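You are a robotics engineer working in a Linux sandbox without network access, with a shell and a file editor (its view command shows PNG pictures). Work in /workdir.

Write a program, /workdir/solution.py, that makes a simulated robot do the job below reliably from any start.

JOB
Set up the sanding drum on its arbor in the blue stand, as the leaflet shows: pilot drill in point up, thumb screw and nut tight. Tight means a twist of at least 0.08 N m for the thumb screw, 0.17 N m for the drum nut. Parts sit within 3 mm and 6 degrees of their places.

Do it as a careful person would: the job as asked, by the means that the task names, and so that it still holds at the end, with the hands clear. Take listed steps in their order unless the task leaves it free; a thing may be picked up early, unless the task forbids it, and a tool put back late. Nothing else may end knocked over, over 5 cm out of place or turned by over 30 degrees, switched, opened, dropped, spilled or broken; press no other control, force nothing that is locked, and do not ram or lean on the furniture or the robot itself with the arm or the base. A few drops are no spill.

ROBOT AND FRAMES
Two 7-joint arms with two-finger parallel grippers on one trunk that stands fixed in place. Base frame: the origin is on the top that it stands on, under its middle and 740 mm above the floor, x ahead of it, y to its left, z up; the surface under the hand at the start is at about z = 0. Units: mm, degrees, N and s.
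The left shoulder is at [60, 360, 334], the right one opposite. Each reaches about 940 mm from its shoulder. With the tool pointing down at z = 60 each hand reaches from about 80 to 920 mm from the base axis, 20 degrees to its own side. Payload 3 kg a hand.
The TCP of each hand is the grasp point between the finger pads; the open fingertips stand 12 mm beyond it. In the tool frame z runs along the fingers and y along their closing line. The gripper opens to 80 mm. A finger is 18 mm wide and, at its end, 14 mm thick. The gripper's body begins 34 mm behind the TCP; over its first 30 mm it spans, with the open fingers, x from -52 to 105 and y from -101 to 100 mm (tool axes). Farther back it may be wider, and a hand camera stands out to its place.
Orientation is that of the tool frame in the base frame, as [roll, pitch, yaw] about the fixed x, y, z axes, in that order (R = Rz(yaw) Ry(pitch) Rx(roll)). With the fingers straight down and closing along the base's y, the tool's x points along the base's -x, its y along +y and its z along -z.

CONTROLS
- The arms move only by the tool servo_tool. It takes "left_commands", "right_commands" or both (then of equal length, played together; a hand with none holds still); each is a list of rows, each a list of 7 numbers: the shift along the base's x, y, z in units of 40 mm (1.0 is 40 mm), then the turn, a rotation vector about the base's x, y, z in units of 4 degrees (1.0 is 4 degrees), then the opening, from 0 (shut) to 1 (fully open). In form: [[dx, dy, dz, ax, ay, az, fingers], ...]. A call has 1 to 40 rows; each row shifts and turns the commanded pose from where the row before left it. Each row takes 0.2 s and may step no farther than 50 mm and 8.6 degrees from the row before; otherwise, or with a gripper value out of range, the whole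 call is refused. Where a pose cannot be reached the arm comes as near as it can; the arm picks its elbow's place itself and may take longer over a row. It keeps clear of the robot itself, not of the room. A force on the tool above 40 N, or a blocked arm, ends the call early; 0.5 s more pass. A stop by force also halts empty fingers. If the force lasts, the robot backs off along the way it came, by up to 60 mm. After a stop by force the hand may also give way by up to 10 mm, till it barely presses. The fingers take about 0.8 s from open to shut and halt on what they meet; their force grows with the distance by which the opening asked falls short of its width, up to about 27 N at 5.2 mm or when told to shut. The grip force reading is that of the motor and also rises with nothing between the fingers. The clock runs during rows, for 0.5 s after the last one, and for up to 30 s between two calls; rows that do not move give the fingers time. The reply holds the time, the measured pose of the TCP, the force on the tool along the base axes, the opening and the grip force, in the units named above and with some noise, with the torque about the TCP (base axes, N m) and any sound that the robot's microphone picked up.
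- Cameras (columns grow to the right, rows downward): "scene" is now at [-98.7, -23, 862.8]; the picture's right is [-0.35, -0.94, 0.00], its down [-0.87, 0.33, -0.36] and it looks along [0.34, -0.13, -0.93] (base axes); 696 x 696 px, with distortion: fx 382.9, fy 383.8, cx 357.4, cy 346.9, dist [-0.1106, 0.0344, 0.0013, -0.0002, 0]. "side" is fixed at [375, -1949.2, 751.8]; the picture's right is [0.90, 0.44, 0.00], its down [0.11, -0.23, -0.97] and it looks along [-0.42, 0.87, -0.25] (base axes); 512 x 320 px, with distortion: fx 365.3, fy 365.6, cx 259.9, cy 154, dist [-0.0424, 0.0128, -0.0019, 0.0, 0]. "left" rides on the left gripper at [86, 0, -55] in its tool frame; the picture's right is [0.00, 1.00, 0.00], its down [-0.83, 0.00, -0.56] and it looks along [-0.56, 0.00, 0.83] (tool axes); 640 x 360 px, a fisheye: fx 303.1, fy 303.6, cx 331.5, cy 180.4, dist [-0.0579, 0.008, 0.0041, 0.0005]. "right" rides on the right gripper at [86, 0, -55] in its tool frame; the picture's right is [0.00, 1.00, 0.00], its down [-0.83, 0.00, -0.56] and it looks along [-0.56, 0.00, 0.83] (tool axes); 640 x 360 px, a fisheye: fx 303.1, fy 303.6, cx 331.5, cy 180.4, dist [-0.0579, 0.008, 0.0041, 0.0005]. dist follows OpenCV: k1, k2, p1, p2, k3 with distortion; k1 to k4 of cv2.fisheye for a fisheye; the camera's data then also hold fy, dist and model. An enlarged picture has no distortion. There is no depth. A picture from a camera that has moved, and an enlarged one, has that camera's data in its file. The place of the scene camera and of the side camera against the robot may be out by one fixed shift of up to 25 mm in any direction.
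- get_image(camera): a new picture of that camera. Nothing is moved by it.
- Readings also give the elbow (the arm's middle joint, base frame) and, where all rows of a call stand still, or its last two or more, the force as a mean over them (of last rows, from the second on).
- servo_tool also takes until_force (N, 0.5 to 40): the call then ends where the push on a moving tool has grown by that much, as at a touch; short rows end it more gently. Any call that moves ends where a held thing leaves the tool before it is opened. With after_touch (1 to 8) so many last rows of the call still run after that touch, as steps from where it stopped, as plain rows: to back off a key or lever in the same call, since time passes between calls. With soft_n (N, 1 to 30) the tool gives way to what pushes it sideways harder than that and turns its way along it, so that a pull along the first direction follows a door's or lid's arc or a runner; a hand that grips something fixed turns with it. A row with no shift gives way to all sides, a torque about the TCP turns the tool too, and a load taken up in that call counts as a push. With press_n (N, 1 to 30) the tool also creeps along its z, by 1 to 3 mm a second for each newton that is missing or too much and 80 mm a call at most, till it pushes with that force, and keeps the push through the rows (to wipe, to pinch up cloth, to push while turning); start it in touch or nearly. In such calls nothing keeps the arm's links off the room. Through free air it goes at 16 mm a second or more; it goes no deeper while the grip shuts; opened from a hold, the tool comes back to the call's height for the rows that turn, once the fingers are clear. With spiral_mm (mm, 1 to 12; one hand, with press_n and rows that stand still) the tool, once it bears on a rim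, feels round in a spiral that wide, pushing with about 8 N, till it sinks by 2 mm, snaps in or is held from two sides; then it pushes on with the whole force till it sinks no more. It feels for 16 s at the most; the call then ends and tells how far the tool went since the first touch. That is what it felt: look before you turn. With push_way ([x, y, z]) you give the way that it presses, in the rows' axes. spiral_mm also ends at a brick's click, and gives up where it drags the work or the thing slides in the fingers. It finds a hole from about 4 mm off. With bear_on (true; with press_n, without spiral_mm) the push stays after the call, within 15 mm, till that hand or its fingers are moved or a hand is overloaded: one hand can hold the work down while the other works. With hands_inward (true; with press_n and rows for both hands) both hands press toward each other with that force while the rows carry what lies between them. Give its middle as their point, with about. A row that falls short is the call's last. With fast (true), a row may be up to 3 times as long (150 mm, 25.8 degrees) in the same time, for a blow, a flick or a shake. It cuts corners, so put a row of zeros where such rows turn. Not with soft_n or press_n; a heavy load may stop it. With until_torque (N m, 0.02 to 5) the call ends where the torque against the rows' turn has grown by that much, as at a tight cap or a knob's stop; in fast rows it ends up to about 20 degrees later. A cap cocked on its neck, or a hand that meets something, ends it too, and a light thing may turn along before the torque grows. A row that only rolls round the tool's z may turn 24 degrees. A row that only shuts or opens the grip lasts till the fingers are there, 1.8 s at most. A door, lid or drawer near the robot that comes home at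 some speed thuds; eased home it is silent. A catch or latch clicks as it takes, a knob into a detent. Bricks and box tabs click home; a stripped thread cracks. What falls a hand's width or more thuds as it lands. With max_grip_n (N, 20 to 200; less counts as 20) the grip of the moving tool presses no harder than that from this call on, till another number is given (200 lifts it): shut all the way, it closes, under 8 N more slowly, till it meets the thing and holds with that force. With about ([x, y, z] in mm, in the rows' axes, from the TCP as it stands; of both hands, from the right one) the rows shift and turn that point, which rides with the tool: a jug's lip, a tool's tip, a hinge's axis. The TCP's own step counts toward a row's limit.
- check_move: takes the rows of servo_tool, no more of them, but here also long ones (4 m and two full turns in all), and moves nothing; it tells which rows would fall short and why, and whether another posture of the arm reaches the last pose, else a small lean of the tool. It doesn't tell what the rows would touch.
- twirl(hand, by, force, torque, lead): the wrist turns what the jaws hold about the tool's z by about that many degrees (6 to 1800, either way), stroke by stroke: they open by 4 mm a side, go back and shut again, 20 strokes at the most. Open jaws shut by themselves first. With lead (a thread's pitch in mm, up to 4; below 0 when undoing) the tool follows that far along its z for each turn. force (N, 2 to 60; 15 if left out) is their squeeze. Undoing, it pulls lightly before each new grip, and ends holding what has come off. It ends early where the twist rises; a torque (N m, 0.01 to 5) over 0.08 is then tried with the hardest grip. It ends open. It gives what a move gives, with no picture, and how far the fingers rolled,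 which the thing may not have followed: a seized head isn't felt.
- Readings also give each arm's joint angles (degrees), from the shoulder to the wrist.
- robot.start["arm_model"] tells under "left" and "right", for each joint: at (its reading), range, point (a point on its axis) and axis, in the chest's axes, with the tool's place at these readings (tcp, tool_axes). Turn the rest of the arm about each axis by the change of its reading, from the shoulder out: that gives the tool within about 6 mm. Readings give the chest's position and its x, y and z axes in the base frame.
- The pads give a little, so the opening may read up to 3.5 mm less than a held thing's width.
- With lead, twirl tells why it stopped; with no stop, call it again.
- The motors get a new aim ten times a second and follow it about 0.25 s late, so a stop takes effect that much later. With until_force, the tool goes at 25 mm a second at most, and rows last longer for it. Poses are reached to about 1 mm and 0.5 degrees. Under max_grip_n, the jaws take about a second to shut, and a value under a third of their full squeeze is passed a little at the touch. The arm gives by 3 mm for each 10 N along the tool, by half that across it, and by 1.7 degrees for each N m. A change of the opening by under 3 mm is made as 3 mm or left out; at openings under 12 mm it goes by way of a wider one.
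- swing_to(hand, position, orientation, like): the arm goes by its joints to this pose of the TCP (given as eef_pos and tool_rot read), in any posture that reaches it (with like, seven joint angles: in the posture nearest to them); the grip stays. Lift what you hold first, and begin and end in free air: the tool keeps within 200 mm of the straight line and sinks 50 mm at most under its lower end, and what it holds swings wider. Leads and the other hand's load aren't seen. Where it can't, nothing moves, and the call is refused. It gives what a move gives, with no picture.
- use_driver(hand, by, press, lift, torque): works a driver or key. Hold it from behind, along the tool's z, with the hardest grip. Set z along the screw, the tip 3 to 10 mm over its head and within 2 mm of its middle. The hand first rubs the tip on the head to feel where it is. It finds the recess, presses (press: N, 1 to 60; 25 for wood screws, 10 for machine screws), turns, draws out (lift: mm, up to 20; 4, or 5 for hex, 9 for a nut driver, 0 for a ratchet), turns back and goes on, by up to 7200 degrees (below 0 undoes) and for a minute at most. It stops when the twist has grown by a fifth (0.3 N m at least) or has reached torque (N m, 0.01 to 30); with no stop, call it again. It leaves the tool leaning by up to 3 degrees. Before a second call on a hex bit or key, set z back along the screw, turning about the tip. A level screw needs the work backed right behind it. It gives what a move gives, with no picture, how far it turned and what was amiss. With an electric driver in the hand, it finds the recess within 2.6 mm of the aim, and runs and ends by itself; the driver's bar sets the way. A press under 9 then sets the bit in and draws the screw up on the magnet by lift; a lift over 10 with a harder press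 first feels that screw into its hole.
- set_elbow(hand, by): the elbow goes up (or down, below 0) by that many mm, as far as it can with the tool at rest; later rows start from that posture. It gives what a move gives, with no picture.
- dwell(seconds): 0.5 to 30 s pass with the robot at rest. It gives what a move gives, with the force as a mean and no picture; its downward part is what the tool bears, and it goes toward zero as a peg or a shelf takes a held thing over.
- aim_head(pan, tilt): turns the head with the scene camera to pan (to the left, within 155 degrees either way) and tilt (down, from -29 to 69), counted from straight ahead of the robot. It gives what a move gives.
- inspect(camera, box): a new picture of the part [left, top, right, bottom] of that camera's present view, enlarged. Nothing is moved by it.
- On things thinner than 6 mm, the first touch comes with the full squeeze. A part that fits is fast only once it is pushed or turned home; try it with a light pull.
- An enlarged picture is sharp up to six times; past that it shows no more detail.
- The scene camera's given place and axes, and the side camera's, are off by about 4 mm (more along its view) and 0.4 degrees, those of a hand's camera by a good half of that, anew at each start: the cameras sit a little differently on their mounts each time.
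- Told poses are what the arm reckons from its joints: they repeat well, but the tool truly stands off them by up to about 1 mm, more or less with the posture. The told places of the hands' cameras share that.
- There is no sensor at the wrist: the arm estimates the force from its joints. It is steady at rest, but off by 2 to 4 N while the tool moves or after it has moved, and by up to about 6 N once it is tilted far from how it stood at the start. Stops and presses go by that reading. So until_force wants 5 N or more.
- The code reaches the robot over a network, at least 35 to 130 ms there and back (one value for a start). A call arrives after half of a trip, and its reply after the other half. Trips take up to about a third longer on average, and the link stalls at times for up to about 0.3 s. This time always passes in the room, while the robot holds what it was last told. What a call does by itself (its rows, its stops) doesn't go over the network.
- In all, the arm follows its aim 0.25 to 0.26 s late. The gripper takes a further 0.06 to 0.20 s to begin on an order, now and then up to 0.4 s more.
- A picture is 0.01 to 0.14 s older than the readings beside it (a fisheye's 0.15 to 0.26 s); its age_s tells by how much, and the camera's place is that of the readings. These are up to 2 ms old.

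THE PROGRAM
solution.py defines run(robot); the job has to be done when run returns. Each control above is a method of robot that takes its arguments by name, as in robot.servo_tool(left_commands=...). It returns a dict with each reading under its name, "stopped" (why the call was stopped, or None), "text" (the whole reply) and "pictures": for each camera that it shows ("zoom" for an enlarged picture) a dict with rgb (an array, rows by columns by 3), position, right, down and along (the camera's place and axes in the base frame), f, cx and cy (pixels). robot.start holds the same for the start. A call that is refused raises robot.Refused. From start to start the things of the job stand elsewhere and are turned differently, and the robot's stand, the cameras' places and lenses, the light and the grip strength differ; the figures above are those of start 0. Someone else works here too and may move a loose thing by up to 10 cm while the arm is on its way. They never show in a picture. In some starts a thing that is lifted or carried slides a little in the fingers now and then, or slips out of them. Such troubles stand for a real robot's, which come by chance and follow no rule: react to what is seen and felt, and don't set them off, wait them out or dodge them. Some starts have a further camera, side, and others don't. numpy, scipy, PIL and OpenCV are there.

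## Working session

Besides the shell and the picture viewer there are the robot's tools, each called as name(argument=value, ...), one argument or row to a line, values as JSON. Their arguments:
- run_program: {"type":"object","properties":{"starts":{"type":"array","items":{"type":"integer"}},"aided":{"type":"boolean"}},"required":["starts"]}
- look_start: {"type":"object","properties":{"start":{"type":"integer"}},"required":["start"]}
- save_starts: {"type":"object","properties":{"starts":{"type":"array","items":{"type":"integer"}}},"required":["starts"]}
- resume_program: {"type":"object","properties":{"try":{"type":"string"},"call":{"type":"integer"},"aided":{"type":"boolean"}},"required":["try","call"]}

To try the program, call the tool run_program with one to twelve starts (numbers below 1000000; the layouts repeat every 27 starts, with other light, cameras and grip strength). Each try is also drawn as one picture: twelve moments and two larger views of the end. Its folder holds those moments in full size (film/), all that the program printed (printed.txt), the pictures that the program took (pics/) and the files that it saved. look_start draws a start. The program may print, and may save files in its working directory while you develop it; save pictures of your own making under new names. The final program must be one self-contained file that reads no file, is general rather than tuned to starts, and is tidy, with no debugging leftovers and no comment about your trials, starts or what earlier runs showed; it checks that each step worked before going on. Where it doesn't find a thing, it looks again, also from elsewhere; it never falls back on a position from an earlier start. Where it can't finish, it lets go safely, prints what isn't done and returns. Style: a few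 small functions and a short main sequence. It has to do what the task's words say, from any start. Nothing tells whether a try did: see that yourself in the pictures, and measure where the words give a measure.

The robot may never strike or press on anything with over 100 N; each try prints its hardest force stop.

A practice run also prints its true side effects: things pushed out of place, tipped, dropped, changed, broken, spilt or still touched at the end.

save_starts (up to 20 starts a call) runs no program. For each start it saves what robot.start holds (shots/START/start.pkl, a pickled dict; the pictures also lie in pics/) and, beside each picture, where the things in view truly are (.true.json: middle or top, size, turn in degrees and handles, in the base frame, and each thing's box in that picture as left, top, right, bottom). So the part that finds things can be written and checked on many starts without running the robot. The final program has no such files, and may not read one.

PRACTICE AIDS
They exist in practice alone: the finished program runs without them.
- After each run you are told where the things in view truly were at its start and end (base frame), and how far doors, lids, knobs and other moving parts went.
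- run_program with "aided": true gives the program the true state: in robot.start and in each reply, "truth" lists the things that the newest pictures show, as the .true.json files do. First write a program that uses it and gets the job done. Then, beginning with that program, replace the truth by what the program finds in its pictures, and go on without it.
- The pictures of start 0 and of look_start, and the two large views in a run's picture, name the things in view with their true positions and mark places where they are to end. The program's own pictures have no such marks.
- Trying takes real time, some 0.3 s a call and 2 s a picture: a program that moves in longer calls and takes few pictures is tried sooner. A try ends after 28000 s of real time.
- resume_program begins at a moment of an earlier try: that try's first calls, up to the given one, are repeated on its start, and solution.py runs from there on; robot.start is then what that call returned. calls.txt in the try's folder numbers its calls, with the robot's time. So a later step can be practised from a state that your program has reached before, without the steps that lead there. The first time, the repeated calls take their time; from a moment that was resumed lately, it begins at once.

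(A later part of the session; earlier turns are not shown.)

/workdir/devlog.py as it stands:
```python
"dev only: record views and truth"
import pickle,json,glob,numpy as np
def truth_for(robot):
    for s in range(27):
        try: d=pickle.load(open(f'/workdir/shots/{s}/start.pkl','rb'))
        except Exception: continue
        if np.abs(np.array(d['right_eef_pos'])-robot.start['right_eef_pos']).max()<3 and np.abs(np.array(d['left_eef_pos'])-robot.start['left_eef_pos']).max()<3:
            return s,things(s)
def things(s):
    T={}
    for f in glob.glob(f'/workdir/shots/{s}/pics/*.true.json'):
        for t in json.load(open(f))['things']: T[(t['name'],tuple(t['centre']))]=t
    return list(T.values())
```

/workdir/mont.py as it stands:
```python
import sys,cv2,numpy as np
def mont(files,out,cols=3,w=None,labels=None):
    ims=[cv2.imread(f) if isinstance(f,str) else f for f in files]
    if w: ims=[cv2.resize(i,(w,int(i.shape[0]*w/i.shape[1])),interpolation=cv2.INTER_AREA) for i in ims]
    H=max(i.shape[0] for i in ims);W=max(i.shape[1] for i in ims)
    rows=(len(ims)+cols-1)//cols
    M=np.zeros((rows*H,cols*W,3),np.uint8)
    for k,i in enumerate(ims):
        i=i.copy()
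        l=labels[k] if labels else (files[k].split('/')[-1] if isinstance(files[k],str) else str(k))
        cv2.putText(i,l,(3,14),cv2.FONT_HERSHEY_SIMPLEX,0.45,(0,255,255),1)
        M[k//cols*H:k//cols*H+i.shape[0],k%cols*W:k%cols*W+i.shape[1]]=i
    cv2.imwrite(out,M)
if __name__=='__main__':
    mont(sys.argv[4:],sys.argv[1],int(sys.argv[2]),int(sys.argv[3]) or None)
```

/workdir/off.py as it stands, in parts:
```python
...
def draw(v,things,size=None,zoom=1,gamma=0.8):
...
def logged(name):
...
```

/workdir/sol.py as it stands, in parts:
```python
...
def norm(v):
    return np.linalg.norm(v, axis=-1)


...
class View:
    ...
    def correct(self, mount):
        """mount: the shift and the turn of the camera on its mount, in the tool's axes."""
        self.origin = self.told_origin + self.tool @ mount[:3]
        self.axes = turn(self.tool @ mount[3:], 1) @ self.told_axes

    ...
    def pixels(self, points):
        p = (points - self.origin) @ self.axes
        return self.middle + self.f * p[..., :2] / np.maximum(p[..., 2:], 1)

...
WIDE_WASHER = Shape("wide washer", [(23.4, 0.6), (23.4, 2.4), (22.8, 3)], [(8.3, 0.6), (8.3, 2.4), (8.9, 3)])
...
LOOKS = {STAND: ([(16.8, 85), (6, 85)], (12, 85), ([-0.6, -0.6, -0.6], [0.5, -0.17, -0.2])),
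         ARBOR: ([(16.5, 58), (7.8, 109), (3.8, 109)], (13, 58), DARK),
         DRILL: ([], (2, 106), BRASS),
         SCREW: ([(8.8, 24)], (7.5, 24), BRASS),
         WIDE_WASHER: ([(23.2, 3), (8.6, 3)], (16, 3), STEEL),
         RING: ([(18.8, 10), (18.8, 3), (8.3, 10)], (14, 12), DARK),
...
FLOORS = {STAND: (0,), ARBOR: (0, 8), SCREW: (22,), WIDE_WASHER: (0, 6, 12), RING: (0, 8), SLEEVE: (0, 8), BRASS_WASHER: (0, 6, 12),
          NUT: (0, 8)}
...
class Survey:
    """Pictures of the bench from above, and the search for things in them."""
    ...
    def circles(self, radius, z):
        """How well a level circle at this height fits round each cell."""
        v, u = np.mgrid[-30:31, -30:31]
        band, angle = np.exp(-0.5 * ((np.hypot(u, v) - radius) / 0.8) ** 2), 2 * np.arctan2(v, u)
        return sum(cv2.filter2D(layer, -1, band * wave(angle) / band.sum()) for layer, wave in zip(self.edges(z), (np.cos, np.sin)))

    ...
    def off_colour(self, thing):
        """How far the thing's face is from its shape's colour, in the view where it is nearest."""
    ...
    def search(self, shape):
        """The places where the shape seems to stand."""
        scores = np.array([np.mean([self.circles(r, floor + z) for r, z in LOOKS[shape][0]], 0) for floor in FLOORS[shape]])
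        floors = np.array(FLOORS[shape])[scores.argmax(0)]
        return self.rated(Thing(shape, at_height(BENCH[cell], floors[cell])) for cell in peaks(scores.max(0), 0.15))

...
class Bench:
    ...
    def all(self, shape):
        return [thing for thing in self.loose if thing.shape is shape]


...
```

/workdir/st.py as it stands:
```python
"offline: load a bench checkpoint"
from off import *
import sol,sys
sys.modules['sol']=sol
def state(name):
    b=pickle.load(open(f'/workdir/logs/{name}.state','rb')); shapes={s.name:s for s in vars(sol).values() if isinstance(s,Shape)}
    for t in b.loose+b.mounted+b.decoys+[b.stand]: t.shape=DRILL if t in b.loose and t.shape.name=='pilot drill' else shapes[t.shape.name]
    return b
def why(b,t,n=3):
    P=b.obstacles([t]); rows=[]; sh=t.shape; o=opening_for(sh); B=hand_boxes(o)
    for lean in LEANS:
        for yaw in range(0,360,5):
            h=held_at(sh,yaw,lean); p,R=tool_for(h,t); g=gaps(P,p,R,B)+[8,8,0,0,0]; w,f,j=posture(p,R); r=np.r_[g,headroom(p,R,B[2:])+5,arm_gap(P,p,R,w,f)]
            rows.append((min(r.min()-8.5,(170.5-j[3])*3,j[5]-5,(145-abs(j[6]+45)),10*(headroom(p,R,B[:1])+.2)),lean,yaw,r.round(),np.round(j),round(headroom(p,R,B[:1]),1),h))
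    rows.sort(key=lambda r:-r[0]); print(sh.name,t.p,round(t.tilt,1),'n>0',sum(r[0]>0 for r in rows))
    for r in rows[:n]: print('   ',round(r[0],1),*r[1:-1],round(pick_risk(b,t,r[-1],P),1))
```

run_program(
  starts=[1,2,5,8,9,11,12,14,15,16],
  aided=true,
)

```text
start 1: the program ran to its end; ended at 1425 s after 681 calls; force stops 0; side effects: none; picture: runs/046_start1/film.png
truly, at the start (base frame, mm): sanding arbor middle [444.0, 91.0, 55.0], turned 80.0 degrees; pilot drill middle [255.0, 110.0, 59.0], turned 90.0 degrees; wide washer middle [380.0, 202.0, 9.0], turned 95.0 degrees; rubber ring middle [181.0, -17.0, 6.0], turned 174.0 degrees; rubber ring middle [186.0, -200.0, 6.0], turned -121.0 degrees; rubber ring middle [435.0, -35.0, 6.0], turned 171.0 degrees; sanding sleeve middle [423.0, -224.0, 18.0], turned 160.0 degrees; brass washer middle [322.0, 44.0, 2.0], turned 156.0 degrees; thumb screw middle [255.0, 60.0, 34.0], turned 90.0 degrees; drum nut middle [396.0, -111.0, 6.0], turned 156.0 degrees; leaflet middle [586.0, -78.0, 133.0], turned -91.0 degrees; spur plate middle [392.0, 340.0, 14.0], turned -90.0 degrees; inner plate middle [305.0, 340.0, 14.0], turned -90.0 degrees
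truly, at the end (base frame, mm): sanding arbor middle [305.0, -85.0, 110.0], turned -93.0 degrees; pilot drill middle [305.0, -85.0, 144.0], turned 111.0 degrees; wide washer middle [305.0, -85.0, 116.0], turned 95.0 degrees; rubber ring middle [305.0, -85.0, 123.0], turned 168.0 degrees; sanding sleeve middle [305.0, -85.0, 135.0], turned 161.0 degrees; brass washer middle [305.0, -85.0, 154.0], turned 140.0 degrees; thumb screw middle [304.0, -101.0, 97.0], turned 177.0 degrees; drum nut middle [305.0, -85.0, 161.0], turned -154.0 degrees; pin link middle [215.0, 810.0, 29.0], turned -90.0 degrees; chain roller middle [200.0, 671.0, 13.0], turned 90.0 degrees; bush link middle [305.0, 810.0, 17.0], turned -90.0 degrees; chain roller middle [200.0, 607.0, 13.0], turned 90.0 degrees
Trying again: the rubber ring has moved
Trying again: no wide washer was found
The sanding drum is set up.
/workdir/logs/g1_1

start 2: the program ran to its end; ended at 1174 s after 571 calls; force stops 0; side effects: none; picture: runs/046_start2/film.png
truly, at the start (base frame, mm): sanding arbor middle [275.0, -83.0, 55.0], turned 160.0 degrees; pilot drill middle [305.0, 60.0, 59.0], turned 90.0 degrees; wide washer middle [396.0, 136.0, 2.0], turned 81.0 degrees; rubber ring middle [292.0, -241.0, 6.0], turned -49.0 degrees; rubber ring middle [156.0, -154.0, 6.0], turned 82.0 degrees; rubber ring middle [440.0, -94.0, 6.0], turned 6.0 degrees; sanding sleeve middle [255.0, -146.0, 18.0], turned -97.0 degrees; brass washer middle [449.0, -197.0, 2.0], turned 118.0 degrees; thumb screw middle [305.0, 10.0, 34.0], turned 90.0 degrees; drum nut middle [433.0, -291.0, 6.0], turned -2.0 degrees; leaflet middle [616.0, -42.0, 133.0], turned -89.0 degrees; spur plate middle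 [442.0, 290.0, 14.0], turned -90.0 degrees; inner plate middle [355.0, 290.0, 14.0], turned -90.0 degrees
truly, at the end (base frame, mm): sanding arbor middle [355.0, -135.0, 110.0], turned -91.0 degrees; pilot drill middle [355.0, -135.0, 144.0], turned 111.0 degrees; wide washer middle [355.0, -135.0, 115.0], turned 125.0 degrees; rubber ring middle [355.0, -135.0, 135.0], turned -20.0 degrees; rubber ring middle [356.0, -135.0, 147.0], turned 45.0 degrees; sanding sleeve middle [355.0, -135.0, 135.0], turned -34.0 degrees; brass washer middle [356.0, -135.0, 154.0], turned 157.0 degrees; thumb screw middle [355.0, -150.0, 97.0], turned -1.0 degrees; drum nut middle [355.0, -135.0, 161.0], turned -46.0 degrees
The sanding drum is set up.
/workdir/logs/g1_2

start 5: the program ran to its end; ended at 1056 s after 537 calls; force stops 0; side effects: none; picture: runs/046_start5/film.png
truly, at the start (base frame, mm): sanding arbor middle [148.0, 57.0, 55.0], turned -18.0 degrees; pilot drill middle [305.0, 60.0, 59.0], turned 90.0 degrees; wide washer middle [432.0, 137.0, 14.0], turned 97.0 degrees; rubber ring middle [480.0, -93.0, 6.0], turned -51.0 degrees; rubber ring middle [333.0, -344.0, 6.0], turned -149.0 degrees; rubber ring middle [401.0, -378.0, 6.0], turned 25.0 degrees; sanding sleeve middle [490.0, -186.0, 18.0], turned -8.0 degrees; brass washer middle [398.0, -241.0, 2.0], turned -85.0 degrees; thumb screw middle [305.0, 10.0, 34.0], turned 90.0 degrees; drum nut middle [344.0, -267.0, 6.0], turned -74.0 degrees; spur plate middle [442.0, 290.0, 14.0], turned -90.0 degrees; leaflet middle [639.0, -135.0, 133.0], turned -90.0 degrees; inner plate middle [355.0, 290.0, 14.0], turned -90.0 degrees; lock collar middle [465.0, 417.0, 6.0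], turned 90.0 degrees; inner plate middle [280.0, 290.0, 14.0], turned -90.0 degrees
truly, at the end (base frame, mm): sanding arbor middle [355.0, -135.0, 110.0], turned -90.0 degrees; pilot drill middle [355.0, -135.0, 144.0], turned -138.0 degrees; wide washer middle [355.0, -135.0, 115.0], turned 98.0 degrees; rubber ring middle [355.0, -135.0, 135.0], turned -46.0 degrees; rubber ring middle [355.0, -135.0, 147.0], turned -142.0 degrees; rubber ring middle [355.0, -135.0, 123.0], turned 31.0 degrees; sanding sleeve middle [356.0, -135.0, 135.0], turned -15.0 degrees; brass washer middle [355.0, -135.0, 154.0], turned -91.0 degrees; thumb screw middle [355.0, -151.0, 97.0], turned -180.0 degrees; drum nut middle [355.0, -135.0, 161.0], turned -85.0 degrees; pin link middle [265.0, 760.0, 29.0], turned -90.0 degrees; chain roller middle [250.0, 621.0, 13.0], turned 90.0 degrees; leaflet middle [639.0, -135.0, 133.0], turned -90.0 degrees
The sanding drum is set up.
/workdir/logs/g1_5

start 8: the program ran to its end; ended at 1899 s after 814 calls; force stops 1, the hardest at 40 N; side effects: none; picture: runs/046_start8/film.png
truly, at the start (base frame, mm): sanding arbor middle [624.0, 168.0, 55.0], turned 149.0 degrees; pilot drill middle [305.0, 110.0, 59.0], turned 90.0 degrees; wide washer middle [499.0, 157.0, 2.0], turned 71.0 degrees; rubber ring middle [419.0, -241.0, 6.0], turned -155.0 degrees; rubber ring middle [183.0, -83.0, 6.0], turned -107.0 degrees; rubber ring middle [333.0, -197.0, 6.0], turned -164.0 degrees; sanding sleeve middle [404.0, -354.0, 18.0], turned 84.0 degrees; brass washer middle [408.0, -261.0, 10.0], turned -75.0 degrees; thumb screw middle [305.0, 60.0, 34.0], turned 90.0 degrees; drum nut middle [464.0, -88.0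, 6.0], turned 15.0 degrees; leaflet middle [640.0, -106.0, 133.0], turned -92.0 degrees; spur plate middle [442.0, 340.0, 14.0], turned -90.0 degrees; inner plate middle [355.0, 340.0, 14.0], turned -90.0 degrees; inner plate middle [280.0, 340.0, 14.0], turned -90.0 degrees; lock collar middle [465.0, 467.0, 6.0], turned 90.0 degrees
truly, at the end (base frame, mm): sanding arbor middle [355.0, -85.0, 110.0], turned -90.0 degrees; pilot drill middle [355.0, -85.0, 144.0], turned 130.0 degrees; wide washer middle [355.0, -85.0, 116.0], turned 72.0 degrees; rubber ring middle [355.0, -86.0, 147.0], turned -155.0 degrees; rubber ring middle [355.0, -85.0, 123.0], turned -106.0 degrees; rubber ring middle [355.0, -86.0, 135.0], turned -177.0 degrees; sanding sleeve middle [404.0, -354.0, 18.0], turned 84.0 degrees; brass washer middle [402.0, -268.0, 17.0], turned -31.0 degrees; thumb screw middle [355.0, -101.0, 97.0], turned 0.0 degrees; drum nut middle [464.0, -88.0, 6.0], turned 15.0 degrees; pin link middle [265.0, 810.0, 29.0], turned -90.0 degrees; chain roller middle [250.0, 671.0, 13.0], turned 90.0 degrees; chain roller middle [250.0, 607.0, 13.0], turned 90.0 degrees
Trying again: the rubber ring does not go into its place
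Trying again: the rubber ring cannot be gripped
Trying again: the rubber ring is not where it was seen
Trying again: the rubber ring is not where it was seen
Trying again: the rubber ring cannot be gripped
Trying again: the rubber ring is not where it was seen
Trying again: the rubber ring is not where it was seen
Trying again: stopped in row 10 (right hand): the force on the tool passed its limit at 40 N (the readings are from after the stop); the commanded pose is now the measured one
Trying again: the rubber ring is not where it was seen
Trying again: the rubber ring is not where it was seen
Trying again: the rubber ring has moved
Trying again: the rubber ring is not between the fingers
Trying again: the rubber ring is not where it was seen
Trying again: the rubber ring has moved
Trying again: the rubber ring is not between the fingers
Trying again: the rubber ring is not where it was seen
Trying again: the rubber ring is not between the fingers
Stopped: the rubber ring could not be mounted. Not done: rubber ring, sanding sleeve, brass washer, drum nut
/workdir/logs/g1_8

start 9: the program ran to its end; ended at 1516 s after 762 calls; force stops 1, the hardest at 40 N; side effects: none; picture: runs/046_start9/film.png
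truly, at the start (base frame, mm): sanding arbor middle [410.0, -42.0, 55.0], turned -28.0 degrees; pilot drill middle [255.0, 110.0, 59.0], turned 90.0 degrees; wide washer middle [478.0, 144.0, 2.0], turned 71.0 degrees; rubber ring middle [224.0, -38.0, 6.0], turned -124.0 degrees; rubber ring middle [253.0, -170.0, 6.0], turned 77.0 degrees; rubber ring middle [388.0, -292.0, 6.0], turned -116.0 degrees; sanding sleeve middle [254.0, -319.0, 18.0], turned -95.0 degrees; brass washer middle [367.0, 239.0, 2.0], turned 158.0 degrees; thumb screw middle [255.0, 60.0, 34.0], turned 90.0 degrees; drum nut middle [213.0, -103.0, 6.0], turned -61.0 degrees; leaflet middle [570.0, -139.0, 133.0], turned -92.0 degrees; spur plate middle [392.0, 340.0, 14.0], turned -90.0 degrees; inner plate middle [305.0, 340.0, 14.0], turned -90.0 degrees
truly, at the end (base frame, mm): sanding arbor middle [305.0, -85.0, 110.0], turned -89.0 degrees; wide washer middle [305.0, -85.0, 115.0], turned 77.0 degrees; rubber ring middle [305.0, -85.0, 147.0], turned -112.0 degrees; rubber ring middle [305.0, -85.0, 135.0], turned 52.0 degrees; rubber ring middle [305.0, -85.0, 123.0], turned -103.0 degrees; sanding sleeve middle [305.0, -85.0, 135.0], turned -89.0 degrees; brass washer middle [305.0, -85.0, 154.0], turned -1.0 degrees; thumb screw middle [306.0, -100.0, 97.0], turned 1.0 degrees; drum nut middle [305.0, -85.0, 161.0], turned -103.0 degrees; pin link middle [215.0, 810.0, 29.0], turned -90.0 degrees; leaflet middle [570.0, -139.0, 133.0], turned -92.0 degrees; chain roller middle [200.0, 671.0, 13.0], turned 90.0 degrees; bush link middle [305.0, 810.0, 17.0], turned -90.0 degrees; chain roller middle [200.0, 607.0, 13.0], turned 90.0 degrees
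Trying again: stopped in row 5 (right hand): the held thing left the tool; the commanded pose is now the measured one
Trying again: stopped in row 7 (right hand): the held thing left the tool; the commanded pose is now the measured one
Trying again: stopped in row 4 (right hand): the held thing left the tool; the commanded pose is now the measured one
Trying again: stopped in row 5 (right hand): the held thing left the tool; the commanded pose is now the measured one
The sanding drum is set up.
/workdir/logs/g1_9

start 11: the program did not end by itself; ended at 518 s after 236 calls; force stops 0; side effects: none; picture: runs/046_start11/film.png
truly, at the start (base frame, mm): sanding arbor middle [169.0, -107.0, 55.0], turned 148.0 degrees; pilot drill middle [255.0, -190.0, 59.0], turned 90.0 degrees; wide washer middle [334.0, -173.0, 2.0], turned 113.0 degrees; rubber ring middle [344.0, -551.0, 6.0], turned 159.0 degrees; rubber ring middle [397.0, -460.0, 6.0], turned -18.0 degrees; rubber ring middle [227.0, -535.0, 6.0], turned -143.0 degrees; sanding sleeve middle [174.0, -627.0, 18.0], turned 73.0 degrees; brass washer middle [408.0, -466.0, 14.0], turned 40.0 degrees; thumb screw middle [255.0, -240.0, 34.0], turned 90.0 degrees; drum nut middle [305.0, -489.0, 6.0], turned -69.0 degrees; leaflet middle [582.0, -421.0, 133.0], turned -88.0 degrees; spur plate middle [392.0, 40.0, 14.0], turned -90.0 degrees; inner plate middle [305.0, 40.0, 14.0], turned -90.0 degrees; lock collar middle [415.0, 167.0, 6.0], turned 90.0 degrees; leaflet middle [589.0, 275.0, 133.0], turned -90.0 degrees; lock collar middle [415.0, 225.0, 6.0], turned 90.0 degrees
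truly, at the end (base frame, mm): sanding arbor middle [305.0, -385.0, 110.0], turned 90.0 degrees; pilot drill middle [310.0, -348.0, 11.0], turned 37.0 degrees; wide washer middle [334.0, -173.0, 2.0], turned 113.0 degrees; rubber ring middle [344.0, -551.0, 6.0], turned 159.0 degrees; rubber ring middle [397.0, -460.0, 6.0], turned -18.0 degrees; rubber ring middle [227.0, -535.0, 6.0], turned -143.0 degrees; sanding sleeve middle [174.0, -627.0, 18.0], turned 73.0 degrees; brass washer middle [408.0, -466.0, 14.0], turned 40.0 degrees; thumb screw middle [255.0, -240.0, 34.0], turned 90.0 degrees; drum nut middle [305.0, -489.0, 6.0], turned -69.0 degrees; leaflet middle [582.0, -421.0, 133.0], turned -88.0 degrees; inner plate middle [305.0, 40.0, 14.0], turned -90.0 degrees; spur plate middle [392.0, 40.0, 14.0], turned -90.0 degrees; inner plate middle [230.0, 40.0, 14.0], turned -90.0 degrees
Trying again: stopped in row 4 (right hand): the held thing left the tool; the commanded pose is now the measured one

start 12: the program ran to its end; ended at 1087 s after 543 calls; force stops 1, the hardest at 40 N; side effects: none; picture: runs/046_start12/film.png
truly, at the start (base frame, mm): sanding arbor middle [166.0, -10.0, 55.0], turned 50.0 degrees; pilot drill middle [255.0, 110.0, 59.0], turned 90.0 degrees; wide washer middle [385.0, 121.0, 14.0], turned 83.0 degrees; rubber ring middle [324.0, 16.0, 6.0], turned -154.0 degrees; rubber ring middle [423.0, -186.0, 6.0], turned -43.0 degrees; rubber ring middle [242.0, -298.0, 6.0], turned 78.0 degrees; sanding sleeve middle [198.0, -84.0, 18.0], turned 11.0 degrees; brass washer middle [373.0, -276.0, 2.0], turned 92.0 degrees; thumb screw middle [255.0, 60.0, 34.0], turned 90.0 degrees; drum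 nut middle [442.0, -50.0, 6.0], turned -51.0 degrees; leaflet middle [589.0, -85.0, 133.0], turned -90.0 degrees; spur plate middle [392.0, 340.0, 14.0], turned -90.0 degrees
truly, at the end (base frame, mm): sanding arbor middle [305.0, -85.0, 110.0], turned -92.0 degrees; wide washer middle [305.0, -85.0, 115.0], turned 82.0 degrees; rubber ring middle [305.0, -85.0, 147.0], turned -159.0 degrees; rubber ring middle [305.0, -85.0, 123.0], turned -52.0 degrees; rubber ring middle [305.0, -85.0, 135.0], turned 74.0 degrees; sanding sleeve middle [305.0, -85.0, 135.0], turned 3.0 degrees; brass washer middle [305.0, -85.0, 154.0], turned 86.0 degrees; thumb screw middle [304.0, -101.0, 97.0], turned -2.0 degrees; drum nut middle [305.0, -85.0, 161.0], turned -44.0 degrees; pin link middle [215.0, 810.0, 29.0], turned -90.0 degrees; bush link middle [305.0, 810.0, 17.0], turned -90.0 degrees
The sanding drum is set up.
/workdir/logs/g1_12

start 14: the program ran to its end; ended at 2229 s after 1008 calls; force stops 0; side effects: none; picture: runs/046_start14/film.png
truly, at the start (base frame, mm): sanding arbor middle [154.0, 114.0, 55.0], turned -36.0 degrees; pilot drill middle [255.0, 110.0, 59.0], turned 90.0 degrees; wide washer middle [466.0, 123.0, 2.0], turned 87.0 degrees; rubber ring middle [172.0, -294.0, 6.0], turned -23.0 degrees; rubber ring middle [250.0, -232.0, 6.0], turned 26.0 degrees; rubber ring middle [308.0, -303.0, 6.0], turned -135.0 degrees; sanding sleeve middle [153.0, -72.0, 18.0], turned 130.0 degrees; brass washer middle [340.0, -147.0, 6.0], turned 81.0 degrees; thumb screw middle [255.0, 60.0, 34.0], turned 90.0 degrees; drum nut middle [178.0, -220.0, 6.0], turned 134.0 degrees; leaflet middle [549.0, -148.0, 133.0],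 turned -80.0 degrees; spur plate middle [392.0, 340.0, 14.0], turned -90.0 degrees; inner plate middle [305.0, 340.0, 14.0], turned -90.0 degrees; lock collar middle [415.0, 467.0, 6.0], turned 90.0 degrees
truly, at the end (base frame, mm): sanding arbor middle [305.0, -85.0, 110.0], turned -90.0 degrees; wide washer middle [305.0, -85.0, 115.0], turned 115.0 degrees; rubber ring middle [305.0, -85.0, 123.0], turned 26.0 degrees; rubber ring middle [305.0, -85.0, 147.0], turned -138.0 degrees; sanding sleeve middle [305.0, -85.0, 135.0], turned 129.0 degrees; brass washer middle [305.0, -85.0, 154.0], turned -105.0 degrees; thumb screw middle [305.0, -101.0, 97.0], turned 0.0 degrees; pin link middle [215.0, 810.0, 29.0], turned -90.0 degrees; leaflet middle [558.0, -143.0, 133.0], turned -78.0 degrees; chain roller middle [200.0, 671.0, 13.0], turned 90.0 degrees; bush link middle [305.0, 810.0, 17.0], turned -90.0 degrees; chain roller middle [200.0, 607.0, 13.0], turned 90.0 degrees
Trying again: the thumb screw does not get tight
Trying again: the thumb screw is not where it was seen
Trying again: something is in the fingers' way at the thumb screw
Trying again: something is in the fingers' way at the thumb screw
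Trying again: the thumb screw is not where it was seen
Trying again: the thumb screw is not where it was seen
Trying again: the thumb screw is not where it was seen
Trying again: the thumb screw is not where it was seen
Trying again: no thumb screw was found
Trying again: stopped in row 8 (right hand): the held thing left the tool; the commanded pose is now the measured one
The sanding drum is set up.
/workdir/logs/g1_14

start 15: the program ran to its end; ended at 1671 s after 801 calls; force stops 0; side effects: none; picture: runs/046_start15/film.png
truly, at the start (base frame, mm): sanding arbor middle [440.0, -114.0, 55.0], turned 4.0 degrees; pilot drill middle [305.0, 60.0, 59.0], turned 90.0 degrees; wide washer middle [433.0, 110.0, 14.0], turned 86.0 degrees; rubber ring middle [427.0, -400.0, 6.0], turned 105.0 degrees; rubber ring middle [283.0, -331.0, 6.0], turned -159.0 degrees; rubber ring middle [503.0, 58.0, 6.0], turned 172.0 degrees; sanding sleeve middle [264.0, -252.0, 18.0], turned -153.0 degrees; brass washer middle [397.0, -277.0, 2.0], turned -59.0 degrees; thumb screw middle [305.0, 10.0, 34.0], turned 90.0 degrees; drum nut middle [313.0, -57.0, 6.0], turned 110.0 degrees; leaflet middle [643.0, -164.0, 133.0], turned -88.0 degrees; spur plate middle [442.0, 290.0, 14.0], turned -90.0 degrees
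truly, at the end (base frame, mm): sanding arbor middle [355.0, -135.0, 110.0], turned -90.0 degrees; pilot drill middle [355.0, -135.0, 144.0], turned 135.0 degrees; wide washer middle [356.0, -135.0, 115.0], turned -137.0 degrees; rubber ring middle [355.0, -135.0, 135.0], turned 111.0 degrees; rubber ring middle [356.0, -135.0, 147.0], turned -152.0 degrees; rubber ring middle [355.0, -135.0, 123.0], turned 179.0 degrees; sanding sleeve middle [355.0, -134.0, 135.0], turned -154.0 degrees; brass washer middle [356.0, -135.0, 154.0], turned 11.0 degrees; thumb screw middle [355.0, -150.0, 97.0], turned 0.0 degrees; drum nut middle [355.0, -135.0, 161.0], turned 67.0 degrees; leaflet middle [646.0, -163.0, 133.0], turned -89.0 degrees
Trying again: stopped in row 4 (right hand): the held thing left the tool; the commanded pose is now the measured one
Trying again: no wide washer was found
Trying again: stopped (right hand): the held thing left the tool; the commanded pose is now the measured one
Trying again: the brass washer cannot be gripped
Trying again: the brass washer cannot be gripped
Trying again: the brass washer cannot be gripped
Trying again: the brass washer cannot be gripped
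Trying again: stopped in row 6 (right hand): the held thing left the tool; the commanded pose is now the measured one
The sanding drum is set up.
/workdir/logs/g1_15

start 16: the program ran to its end; ended at 1262 s after 581 calls; force stops 0; side effects: none; picture: runs/046_start16/film.png
truly, at the start (base frame, mm): sanding arbor middle [268.0, 199.0, 55.0], turned 16.0 degrees; pilot drill middle [305.0, 110.0, 59.0], turned 90.0 degrees; wide washer middle [423.0, 194.0, 10.0], turned 112.0 degrees; rubber ring middle [412.0, -183.0, 6.0], turned -82.0 degrees; rubber ring middle [373.0, 44.0, 6.0], turned -103.0 degrees; rubber ring middle [226.0, 21.0, 6.0], turned 54.0 degrees; sanding sleeve middle [464.0, -338.0, 18.0], turned 50.0 degrees; brass washer middle [501.0, 31.0, 2.0], turned -144.0 degrees; thumb screw middle [305.0, 60.0, 34.0], turned 90.0 degrees; drum nut middle [247.0, -92.0, 6.0], turned -143.0 degrees; leaflet middle [639.0, -85.0, 133.0], turned -90.0 degrees; spur plate middle [442.0, 340.0, 14.0], turned -90.0 degrees; leaflet middle [639.0, 575.0, 133.0], turned -90.0 degrees; lock collar middle [465.0, 467.0, 6.0], turned 90.0 degrees; inner plate middle [355.0, 340.0, 14.0], turned -90.0 degrees; lock collar middle [465.0, 525.0, 6.0], turned 90.0 degrees
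truly, at the end (base frame, mm): sanding arbor middle [355.0, -85.0, 110.0], turned -89.0 degrees; pilot drill middle [356.0, -85.0, 144.0], turned 89.0 degrees; wide washer middle [355.0, -86.0, 162.0], turned 131.0 degrees; rubber ring middle [412.0, -183.0, 6.0], turned -82.0 degrees; rubber ring middle [373.0, 44.0, 6.0], turned -103.0 degrees; rubber ring middle [226.0, 21.0, 6.0], turned 54.0 degrees; sanding sleeve middle [464.0, -338.0, 18.0], turned 50.0 degrees; brass washer middle [501.0, 31.0, 2.0], turned -144.0 degrees; thumb screw middle [355.0, -101.0, 97.0], turned 1.0 degrees; drum nut middle [247.0, -92.0, 6.0], turned -143.0 degrees
Trying again: no wide washer was found
Trying again: no wide washer was found
Trying again: no wide washer was found
Trying again: no wide washer was found
Trying again: no wide washer was found
Trying again: no wide washer was found
Trying again: the wide washer is not between the fingers
Trying again: no wide washer was found
Trying again: no wide washer was found
Trying again: no wide washer was found
Trying again: no wide washer was found
Trying again: no wide washer was found
Trying again: no wide washer was found
Trying again: no wide washer was found
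Stopped: the wide washer could not be mounted. Not done: wide washer, rubber ring, rubber ring, rubber ring, sanding sleeve, brass washer, drum nut
/workdir/logs/g1_16
```

```bash
cd /workdir; tail -22 logs/g1_11.txt | sed 's/  */ /g' | cut -c1-170; cat runs/046_start11/printed.txt | tail -5; free -m; grep -h "END real" logs/g1_*.txt
```

```text
413s c183 v65 hole 0.07 -28.95 <arbor [ 304.5 -384.7 54.9] t0.2 m0.60 err[-0.3 0.2 -0.1] T(t0 y88)>
413s c183 v65 STEP mount pilot drill 34
420s c187 v67 examined <drill [ 254.5 -189.5 4. ] t0.3 m0.41 err[-0.5 0.2 0. ] T(t0 y90)>
420s c187 v67 plan pilot drill 6.97 25.00
428s c190 v68 last look <drill [ 254.6 -189.8 4. ] t0.3 m0.25 err[-0.4 -0.1 -0. ] T(t0 y90)> 0.60 [ 0.11 -0.36 -0. ]
436s c195 v68 short -0.10 F [ 0.9 -0.7 -1.4] M [ 0.14 0.24 -0.1 ]
437s c196 v68 gripped 5.50 [-38.18 0. 85.47]
437s c197 v69 in hand <drill [ 254.4 -189.5 4. ] t0.3 m0.25 err[-0.6 -0.8 -0. ] T(t0 y90)> change 6.37 [-6.83 -0.14 -0.71] 4.49 0.30 0.41 w 5.50 TRUE[-15.8 -0.1 35.2]
439s c198 v69 place risks 0.36 310 12
445s c202 v70 in hand <drill [ 332.1 -388.9 183.5] t0.4 m0.25 err[-0.2 0.1 23.5] T(t1 y35)> change 0.37 [-0.7 -0.18 0.54] 0.44 0.30 0.33 w 4.60 TRUE[-24.9 -0.3 56.9]
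445s c203 v71 holder <spindle [ 305. -384.9 55. ] t0.0 m0.58 err[-0. 0.1 0. ] T(t0 y88)> [ 0.85 -0.33 0. ]
457s c209 v71 stopped stopped in row 26 (right hand): the force on the tool changed by as much as [ 309.3 -385. 184.1] F [ 3. 1.3 -1. ] M [0.03 0.22 0.05]
457s c209 v71 slid 3.00 F [ 3. 1.3 -1. ] M [0.03 0.22 0.05]
467s c215 v73 confirm <drill [ 308.2 -386.8 89. ] t0.9 m0.08 err[ -2.7 -38.7 133. ] T(t90 y37)> [ 4.02 -2.19 0.01]
480s c233 v85 found <washer [ 406.9 -465.2 9.3] t1.6 m0.94 err[-1.1 0.8 -3.2] T(t0 y40)>
480s c233 v85 found <nut [ 302.5 -489.1 0.6] t10.2 m0.89 err[-1.7 -0.6 -0. ] T(t0 y-69)>
480s c233 v85 found <washer [ 333.5 -172.6 0.3] t1.6 m0.89 err[-0.5 0.4 -0.2] T(t0 y113)>
480s c233 v85 found <sleeve [ 173.8 -627.8 -0.2] t0.7 m0.86 err[-0. -0.9 -0.2] T(t0 y73)>
480s c233 v85 found <screw [ 254.4 -240.3 22. ] t0.3 m0.79 err[-0.6 -0.3 0. ] T(t0 y90)>
480s c233 v85 found <ring [ 343.5 -551.7 0.6] t0.6 m0.74 err[-0.5 -0.6 0.6] T(t0 y159)>
480s c233 v85 found <ring [ 226.1 -535.3 0.3] t2.7 m0.67 err[-0.7 -0.5 0.3] T(t0 y-143)>
480s c233 v85 found <ring [ 328.2 -751.8 24.4] t100.6 m0.52 y90 err[ -15.9 -194.9 17.3] T(t0 y159)>
Trying again: stopped in row 4 (right hand): the held thing left the tool; the commanded pose is now the measured one
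               total        used        free      shared  buff/cache   available
Mem:            3984         360        3264          13         590        3624
Swap:              0           0           0
1424s c681 v156 END real 2477 cpu 267
1087s c543 v105 END real 1897 cpu 153
2229s c1008 v236 END real 3742 cpu 599
1671s c801 v221 END real 2940 cpu 387
1262s c581 v237 END real 2227 cpu 458
1174s c571 v110 END real 2074 cpu 145
1056s c537 v104 END real 1840 cpu 142
1899s c814 v305 END real 3478 cpu 981
1516s c762 v181 END real 2686 cpu 278
```

```bash
cd /workdir && grep -n "STEP" logs/g1_16.txt | head; awk '/STEP mount wide/{f=1} f' logs/g1_16.txt | grep -v "found <" | head -32 | sed 's/  */ /g' | cut -c1-170
```

```text
1:8s c5 v-1 STEP clear_the_stand
20:84s c43 v19 STEP mount sanding arbor 0
35:166s c78 v29 STEP mount pilot drill 34
47:220s c112 v37 STEP mount thumb screw 42
87:473s c224 v49 STEP mount wide washer 58.50
473s c224 v49 STEP mount wide washer 58.50
473s c224 v49 PRINT Trying again: no wide washer was found
482s c230 v51 confirm <washer [355.3 -83.5 118.9] t1.8 m0.05 err[ -67.6 -277.5 110.4] T(t23 y112)> [-0.75 -0.35 5.35]
498s c248 v63 PRINT Trying again: no wide washer was found
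539s c254 v65 confirm <washer [357.3 -82.1 163.4] t2.8 m0.10 err[ -65.8 -276.1 154.9] T(t23 y112)> [ 1.22 1.04 49.88]
554s c272 v77 PRINT Trying again: no wide washer was found
597s c280 v79 confirm <washer [356.9 -82.6 163.8] t3.2 m0.10 err[ -66.2 -276.6 155.3] T(t23 y112)> [ 0.77 0.54 50.31]
612s c298 v91 PRINT Trying again: no wide washer was found
652s c304 v93 confirm <washer [356.7 -82.6 163.6] t1.8 m0.11 err[ -66.3 -276.6 155.1] T(t23 y112)> [ 0.63 0.58 50.13]
667s c322 v105 PRINT Trying again: no wide washer was found
702s c328 v107 confirm <washer [357.1 -82.8 163.9] t2.0 m0.11 err[ -66. -276.8 155.4] T(t23 y112)> [ 0.98 0.35 50.37]
717s c346 v119 PRINT Trying again: no wide washer was found
759s c354 v121 confirm <washer [355.6 -84. 162.5] t1.3 m0.08 err[ -67.4 -277.9 154. ] T(t23 y112)> [-0.5 -0.78 49. ]
805s c376 v135 examined <washer [422.8 195.7 9.6] t21.9 m0.61 err[-0.4 2.3 1. ] T(t23 y112)>
805s c376 v135 plan wide washer 0.51 0.00
818s c381 v136 last look <washer [422.4 195.3 9.7] t21.9 m0.54 err[-0.8 1.8 1.1] T(t23 y112)> 0.89 [-0.41 -0.45 0.14]
825s c386 v136 short -0.21 F [-0.6 0.3 -1.9] M [-0.18 -0.21 -0.06]
826s c387 v136 gripped 45.30 [-0.46 0. 12.27]
826s c388 v137 in hand <washer [423.2 195.4 9.8] t21.9 m0.54 err[-0.9 1.9 1.2] T(t23 y110)> change 0.35 [ 0.03 -0.11 -0.14] 0.95 0.52 0.52 w 45.30 TRUE[ 0.7 -1.1 12.6]
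828s c389 v137 place risks 0.00 0 29
835s c393 v138 in hand <washer [369.2 -34.1 211.2] t0.1 m0.54 err[0.2 0.9 1.7] T(t2 y106)> change 0.40 [0.19 0.2 0.16] 0.28 0.62 0.62 w 45.30 TRUE[ 0.5 -0. 12.5]
835s c394 v139 holder <spindle [355.5 -83.9 55. ] t0.0 m0.29 err[0.5 1.1 0. ] T(t0 y-92)> [-0.58 -0.71 0. ]
844s c400 v139 stopped stopped in row 11 (right hand): the held thing left the tool; the commanded [356.1 -84.4 182.7] F [-2.4 0.8 1.7] M [ 0.02 -0.25 -0.04]
845s c401 v139 stopped stopped in row 3 (right hand): the force on the tool changed by as much as [356. -84.2 182.7] F [-1.3 0.8 1.1] M [-0.04 -0.07 -0.01]
845s c401 v139 slid 16.70 F [-1.3 0.8 1.1] M [-0.04 -0.07 -0.01]
862s c402 v139 twisted None 16.21
862s c402 v139 PRINT Trying again: the wide washer is not between the fingers
875s c410 v141 confirm <washer [354.7 -82. 150.2] t0.5 m0.13 err[ -0.3 4. -10.3] T(t32 y131)> [-1.41 1.21 36.7 ]
890s c428 v153 PRINT Trying again: no wide washer was found
930s c434 v155 confirm <washer [355.6 -82.5 150.8] t1.2 m0.12 err[ 0.6 3.4 -9.7] T(t32 y131)> [-0.44 0.64 37.31]
945s c452 v167 PRINT Trying again: no wide washer was found
987s c460 v169 confirm <washer [355.9 -82.6 150.9] t1.3 m0.13 err[ 0.9 3.4 -9.6] T(t32 y131)> [-0.19 0.58 37.41]
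```

```bash
cd /workdir && dmesg 2>/dev/null | tail -3; cat /sys/fs/cgroup/memory.events 2>/dev/null | tr '\n' ' '; grep -v "found <" logs/g1_11.txt | head -n -22 | grep "STEP\|hole\|plan\|place\|confirm\|PRINT\|down\|slid\|examined" | sed 's/  */ /g' | cut -c1-150; cat vw.py
```

```text
10s c5 v-1 STEP clear_the_stand
87s c43 v19 plan brass washer 7.14 25.00
87s c43 v19 plan wide washer 7.10 25.00
87s c43 v19 plan sanding sleeve 6.57 25.00
87s c43 v19 plan drum nut 8.62 25.00
87s c43 v19 plan rubber ring 6.89 25.00
87s c43 v19 plan rubber ring 7.75 25.00
87s c43 v19 STEP mount sanding arbor 0
118s c47 v21 examined <arbor [ 168.5 -107. -0.3] t0.2 m0.62 err[-0.3 0. -0.3] T(t0 y148)>
124s c49 v22 hole 0.07 -32.00 <arbor [ 168.5 -107.2 0. ] t0.0 m0.41 err[-0.5 -0.2 0. ] T(t0 y148)>
129s c51 v23 hole 0.07 -32.00 <arbor [ 168.8 -106.8 0. ] t0.0 m0.34 err[-0.2 0.2 0. ] T(t0 y148)>
139s c55 v24 hole 0.07 -32.00 <arbor [ 168.1 -107.6 0. ] t0.0 m0.32 err[-0.9 -0.6 0. ] T(t0 y148)>
148s c59 v25 hole 0.07 -32.00 <arbor [ 169. -107.1 0. ] t0.0 m0.41 err[ 0. -0.1 0. ] T(t0 y148)>
154s c61 v26 hole 0.10 12.00 <arbor [ 168.9 -106.9 0. ] t0.0 m0.59 err[-0.1 0.1 0. ] T(t0 y148)>
154s c61 v26 plan sanding arbor 15.27 25.00
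173s c72 v28 PRINT Trying again: stopped in row 4 (right hand): the held thing left the tool; the commanded pose is now the measured one
272s c104 v44 examined <arbor [ 168. -106.6 -0.7] t0.1 m0.62 err[-0.8 0.5 -0.7] T(t0 y149)>
277s c106 v45 hole 0.09 -32.00 <arbor [ 167.8 -106.8 0. ] t0.0 m0.42 err[-1.2 0.2 0. ] T(t0 y149)>
282s c108 v46 hole 0.09 -32.00 <arbor [ 168. -106.4 0. ] t0.0 m0.34 err[-1. 0.6 0. ] T(t0 y149)>
292s c112 v47 hole 0.09 -32.00 <arbor [ 167.4 -107.7 0. ] t0.0 m0.34 err[-1.6 -0.7 0. ] T(t0 y149)>
298s c114 v48 hole 0.09 -32.00 <arbor [ 168.2 -106.8 0. ] t0.0 m0.40 err[-0.8 0.2 0. ] T(t0 y149)>
302s c116 v49 hole 0.10 12.00 <arbor [ 167.9 -107. 0. ] t0.0 m0.59 err[-1.1 -0. 0. ] T(t0 y149)>
302s c116 v49 plan sanding arbor 15.57 25.00
321s c124 v51 place risks 8.94 180 2
336s c135 v53 slid 29.10 F [ 2.7 2. -3. ] M [-0.03 0.33 -0.01]
353s c145 v55 confirm <arbor [ 304.6 -384.6 54.7] t0.1 m0.57 err[-0.5 0.5 -0.3] T(t0 y88)> [-0.42 -0.36 -0.26]
356s c147 v56 hole 0.07 -28.95 <arbor [ 305. -384.5 54.7] t0.1 m0.60 err[-0.1 0.6 -0.3] T(t0 y88)>
358s c149 v57 hole 0.07 -28.95 <arbor [ 304.3 -384.9 54.7] t0.1 m0.37 err[-0.8 0.1 -0.3] T(t0 y88)>
366s c153 v58 hole 0.42 87.05 <arbor [ 304.9 -385. 54.7] t0.1 m0.58 err[-0.2 0. -0.3] T(t0 y88)>
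366s c153 v58 plan sanding arbor 15.72 30.00
# python3 vw.py LOG cols width n n n... : views with the things logged at them
from off import *
V,T=logged(sys.argv[1]); ims=[]; ns=[]
for a in sys.argv[4:]:
    ns+=range(int(a.split('-')[0]),int(a.split('-')[-1])+1)
for n in ns:
    th=[t for k,m,ts in T for t in ts if m==n or (m==n+1 and k in('examined','confirm'))]
    ims.append(draw(V[n],th))
mont(ims,'v/a.png',int(sys.argv[2]),int(sys.argv[3]),labels=[str(n) for n in ns])
```

```bash
cd /workdir && awk '$1+0>=366 && $1+0<=414' logs/g1_11.txt | sed 's/  */ /g' | cut -c1-150; python3 vw.py g1_11 4 240 22-26 56-58
```

```text
366s c153 v58 hole 0.42 87.05 <arbor [ 304.9 -385. 54.7] t0.1 m0.58 err[-0.2 0. -0.3] T(t0 y88)>
366s c153 v58 plan sanding arbor 15.72 30.00
374s c156 v59 last look <arbor [ 305.1 -385. 54.7] t0.0 m0.54 err[ 0.1 0. -0.3] T(t0 y88)> 0.95 [ 0.53 -0.39 0. ]
382s c161 v59 short 0.38 F [ 0.4 0.9 -0.4] M [ 0.06 0.06 -0.03]
383s c162 v59 gripped 15.30 [-51.46 0. 91.83]
383s c163 v60 in hand <arbor [ 305.2 -385.7 54.7] t0.0 m0.54 err[ 0.2 -0.7 -0.3] T(t0 y88)> change 0.83 [ 0.04 0.65 -0.17] 0.31 0.38 0.38 w 15.30 TRUE
386s c164 v60 place risks 8.00 180 2
391s c168 v61 in hand <arbor [ 330.2 -374.4 99.1] t0.2 m0.54 err[-0.6 -0.5 -0.9] T(t0 y88)> change 0.35 [-0.25 -0.23 0. ] 0.12 0.43 0.43 w 15.30 TRUE[
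391s c169 v62 holder <stand [ 304.8 -384.9 0. ] t0.0 m0.34> [-0.17 0.07 0. ]
400s c175 v62 slid 1.24 F [1.4 0.5 0.8] M [ 0.14 0.31 -0.16]
410s c181 v64 confirm <arbor [ 304.1 -384.6 54.9] t0.2 m0.55 err[-0.7 0.2 -0.1] T(t0 y88)> [-0.4 -0.83 -0.05]
413s c183 v65 hole 0.07 -28.95 <arbor [ 304.5 -384.7 54.9] t0.2 m0.60 err[-0.3 0.2 -0.1] T(t0 y88)>
413s c183 v65 STEP mount pilot drill 34
```

View /workdir/v/a.png

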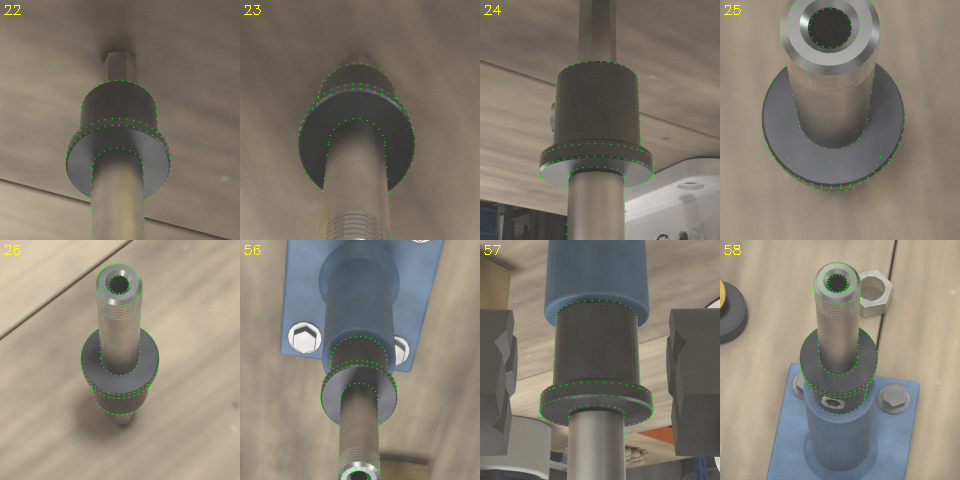

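```bash
cd /workdir && cat >> off.py <<'EOF'

def surveys(name):
    "list of (views, truth) for each survey in a log"
    V,_=logged(name); out=[]; n=0
    while n<len(V):
        if abs(V[n].p[2]-375)<4 and n+11<len(V) and all(abs(V[k].p[2]-375)<4 for k in range(n,n+12)):
            out.append(V[n:n+12]); n+=12
        else: n+=1
    return out
def crop(views,p,r=45,size=240,things=()):
    v=max(views,key=lambda v:-np.abs(v.pixels(p)-np.array(v.rgb.shape[1::-1])/2).max())
    im=draw(v,things); u=v.pixels(p); h=int(r*v.f/norm(p-v.origin))
    return cv2.resize(cv2.getRectSubPix(im,(2*h,2*h),(float(u[0]),float(u[1]))),(size,size),interpolation=cv2.INTER_CUBIC)
EOF
grep -n "def logged" -A14 off.py | head -20
cat > /tmp/t.py <<'EOF'
from st import *
ims=[]
for name,p in (('g1_16',[423,194,10]),('g1_1',[380,202,9]),('g1_8',[412,-252,8])):
    b=state(name+'_c43'); S=surveys(name); p=np.array(p,float)
    for V in S[:2]:
        for v in V: v.correct(b.hand.mount)
        ims.append(crop(V,p))
        if name!='g1_8':
            s=Survey(V); print(name,[(t.p.round(),round(t.tilt),round(t.match,2),round(s.off_colour(t),2)) for t in s.search(WIDE_WASHER)])
            sc=np.array([np.mean([s.circles(r,f+z) for r,z in LOOKS[WIDE_WASHER][0]],0) for f in FLOORS[WIDE_WASHER]]).max(0)
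            print('  score there',sc[int(p[0])+55:int(p[0])+66,int(p[1])+795:int(p[1])+806].max())
mont(ims,'v/a.png',6,160)
EOF
python3 /tmp/t.py
```

```text
49:def logged(name):
50-    V={}; T=[]
51-    with open(f'/workdir/logs/{name}.pkl','rb') as f:
52-        while True:
53-            try: r=pickle.load(f)
54-            except Exception: break
55-            if r[0]=='view':
56-                d=r[1]; v=View.__new__(View); v.__dict__.update(d); v.rgb=np.ascontiguousarray(cv2.imdecode(d['rgb'],1)[...,::-1]); v.fields={}; V[d['n']]=v
57-            else: T.append((r[1],r[2],[Thing(SHAPES[n],p,R) for n,p,R in r[3]]))
58-    return V,T
59-
60-def surveys(name):
61-    "list of (views, truth) for each survey in a log"
62-    V,_=logged(name); out=[]; n=0
63-    while n<len(V):Traceback (most recent call last):
  File "/tmp/t.py", line 4, in <module>
    b=state(name+'_c43'); S=surveys(name); p=np.array(p,float)
                            ~~~~~~~^^^^^^
  File "/workdir/off.py", line 65, in surveys
    out.append(V[n:n+12]); n+=12
               ~^^^^^^^^
KeyError: slice(0, 12, None)
```

View /workdir/v/a.png

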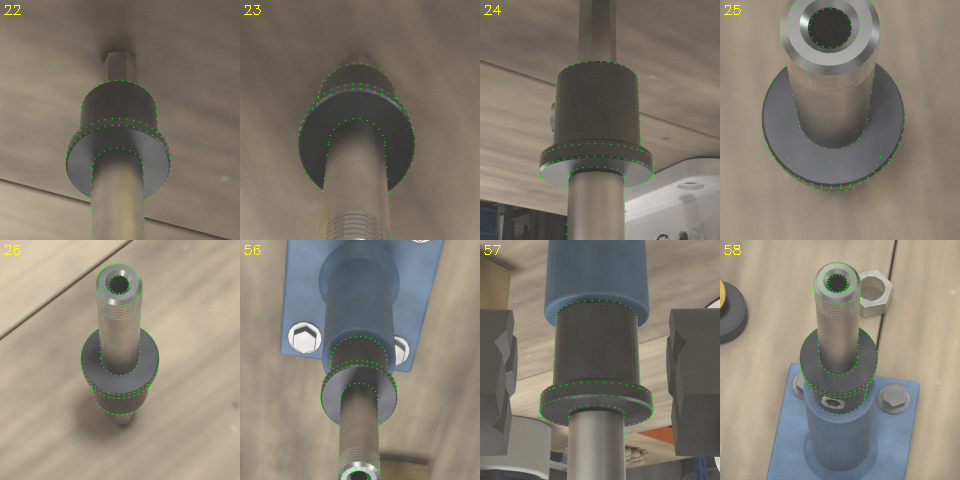

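```bash
cd /workdir && sed -i 's/V,_=logged(name); out=\[\]; n=0/V=list(logged(name)[0].values()); out=[]; n=0/' off.py && python3 /tmp/t.py
```

```text
g1_16 [(array([ 413., -179.,    4.]), 16, np.float64(0.7), np.float64(0.0)), (array([249., -89.,   9.]), 11, np.float64(0.34), np.float64(0.02)), (array([228.,  24.,   6.]), 17, np.float64(0.56), np.float64(0.0)), (array([376.,  50.,   0.]), 29, np.float64(0.59), np.float64(0.0)), (array([ 382., -117.,   10.]), 25, np.float64(0.14), np.float64(0.1)), (array([ 332., -116.,    8.]), 25, np.float64(0.08), np.float64(0.11))]
  score there 0.4235253
g1_16 [(array([ 415., -181.,    1.]), 22, np.float64(0.65), np.float64(0.0)), (array([250., -89.,   9.]), 9, np.float64(0.35), np.float64(0.02)), (array([228.,  24.,   6.]), 22, np.float64(0.58), np.float64(0.0)), (array([ 333., -117.,   10.]), 24, np.float64(0.1), np.float64(0.13)), (array([ 384., -117.,    8.]), 1, np.float64(0.14), np.float64(0.1)), (array([333., -46.,   9.]), 34, np.float64(0.2), np.float64(0.06))]
  score there 0.384987Traceback (most recent call last):
  File "/tmp/t.py", line 4, in <module>
    b=state(name+'_c43'); S=surveys(name); p=np.array(p,float)
  File "/workdir/st.py", line 6, in state
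    b=pickle.load(open(f'/workdir/logs/{name}.state','rb')); shapes={s.name:s for s in vars(sol).values() if isinstance(s,Shape)}
                  ~~~~^^^^^^^^^^^^^^^^^^^^^^^^^^^^^^^^^^^^
FileNotFoundError: [Errno 2] No such file or directory: '/workdir/logs/g1_1_c43.state'
```

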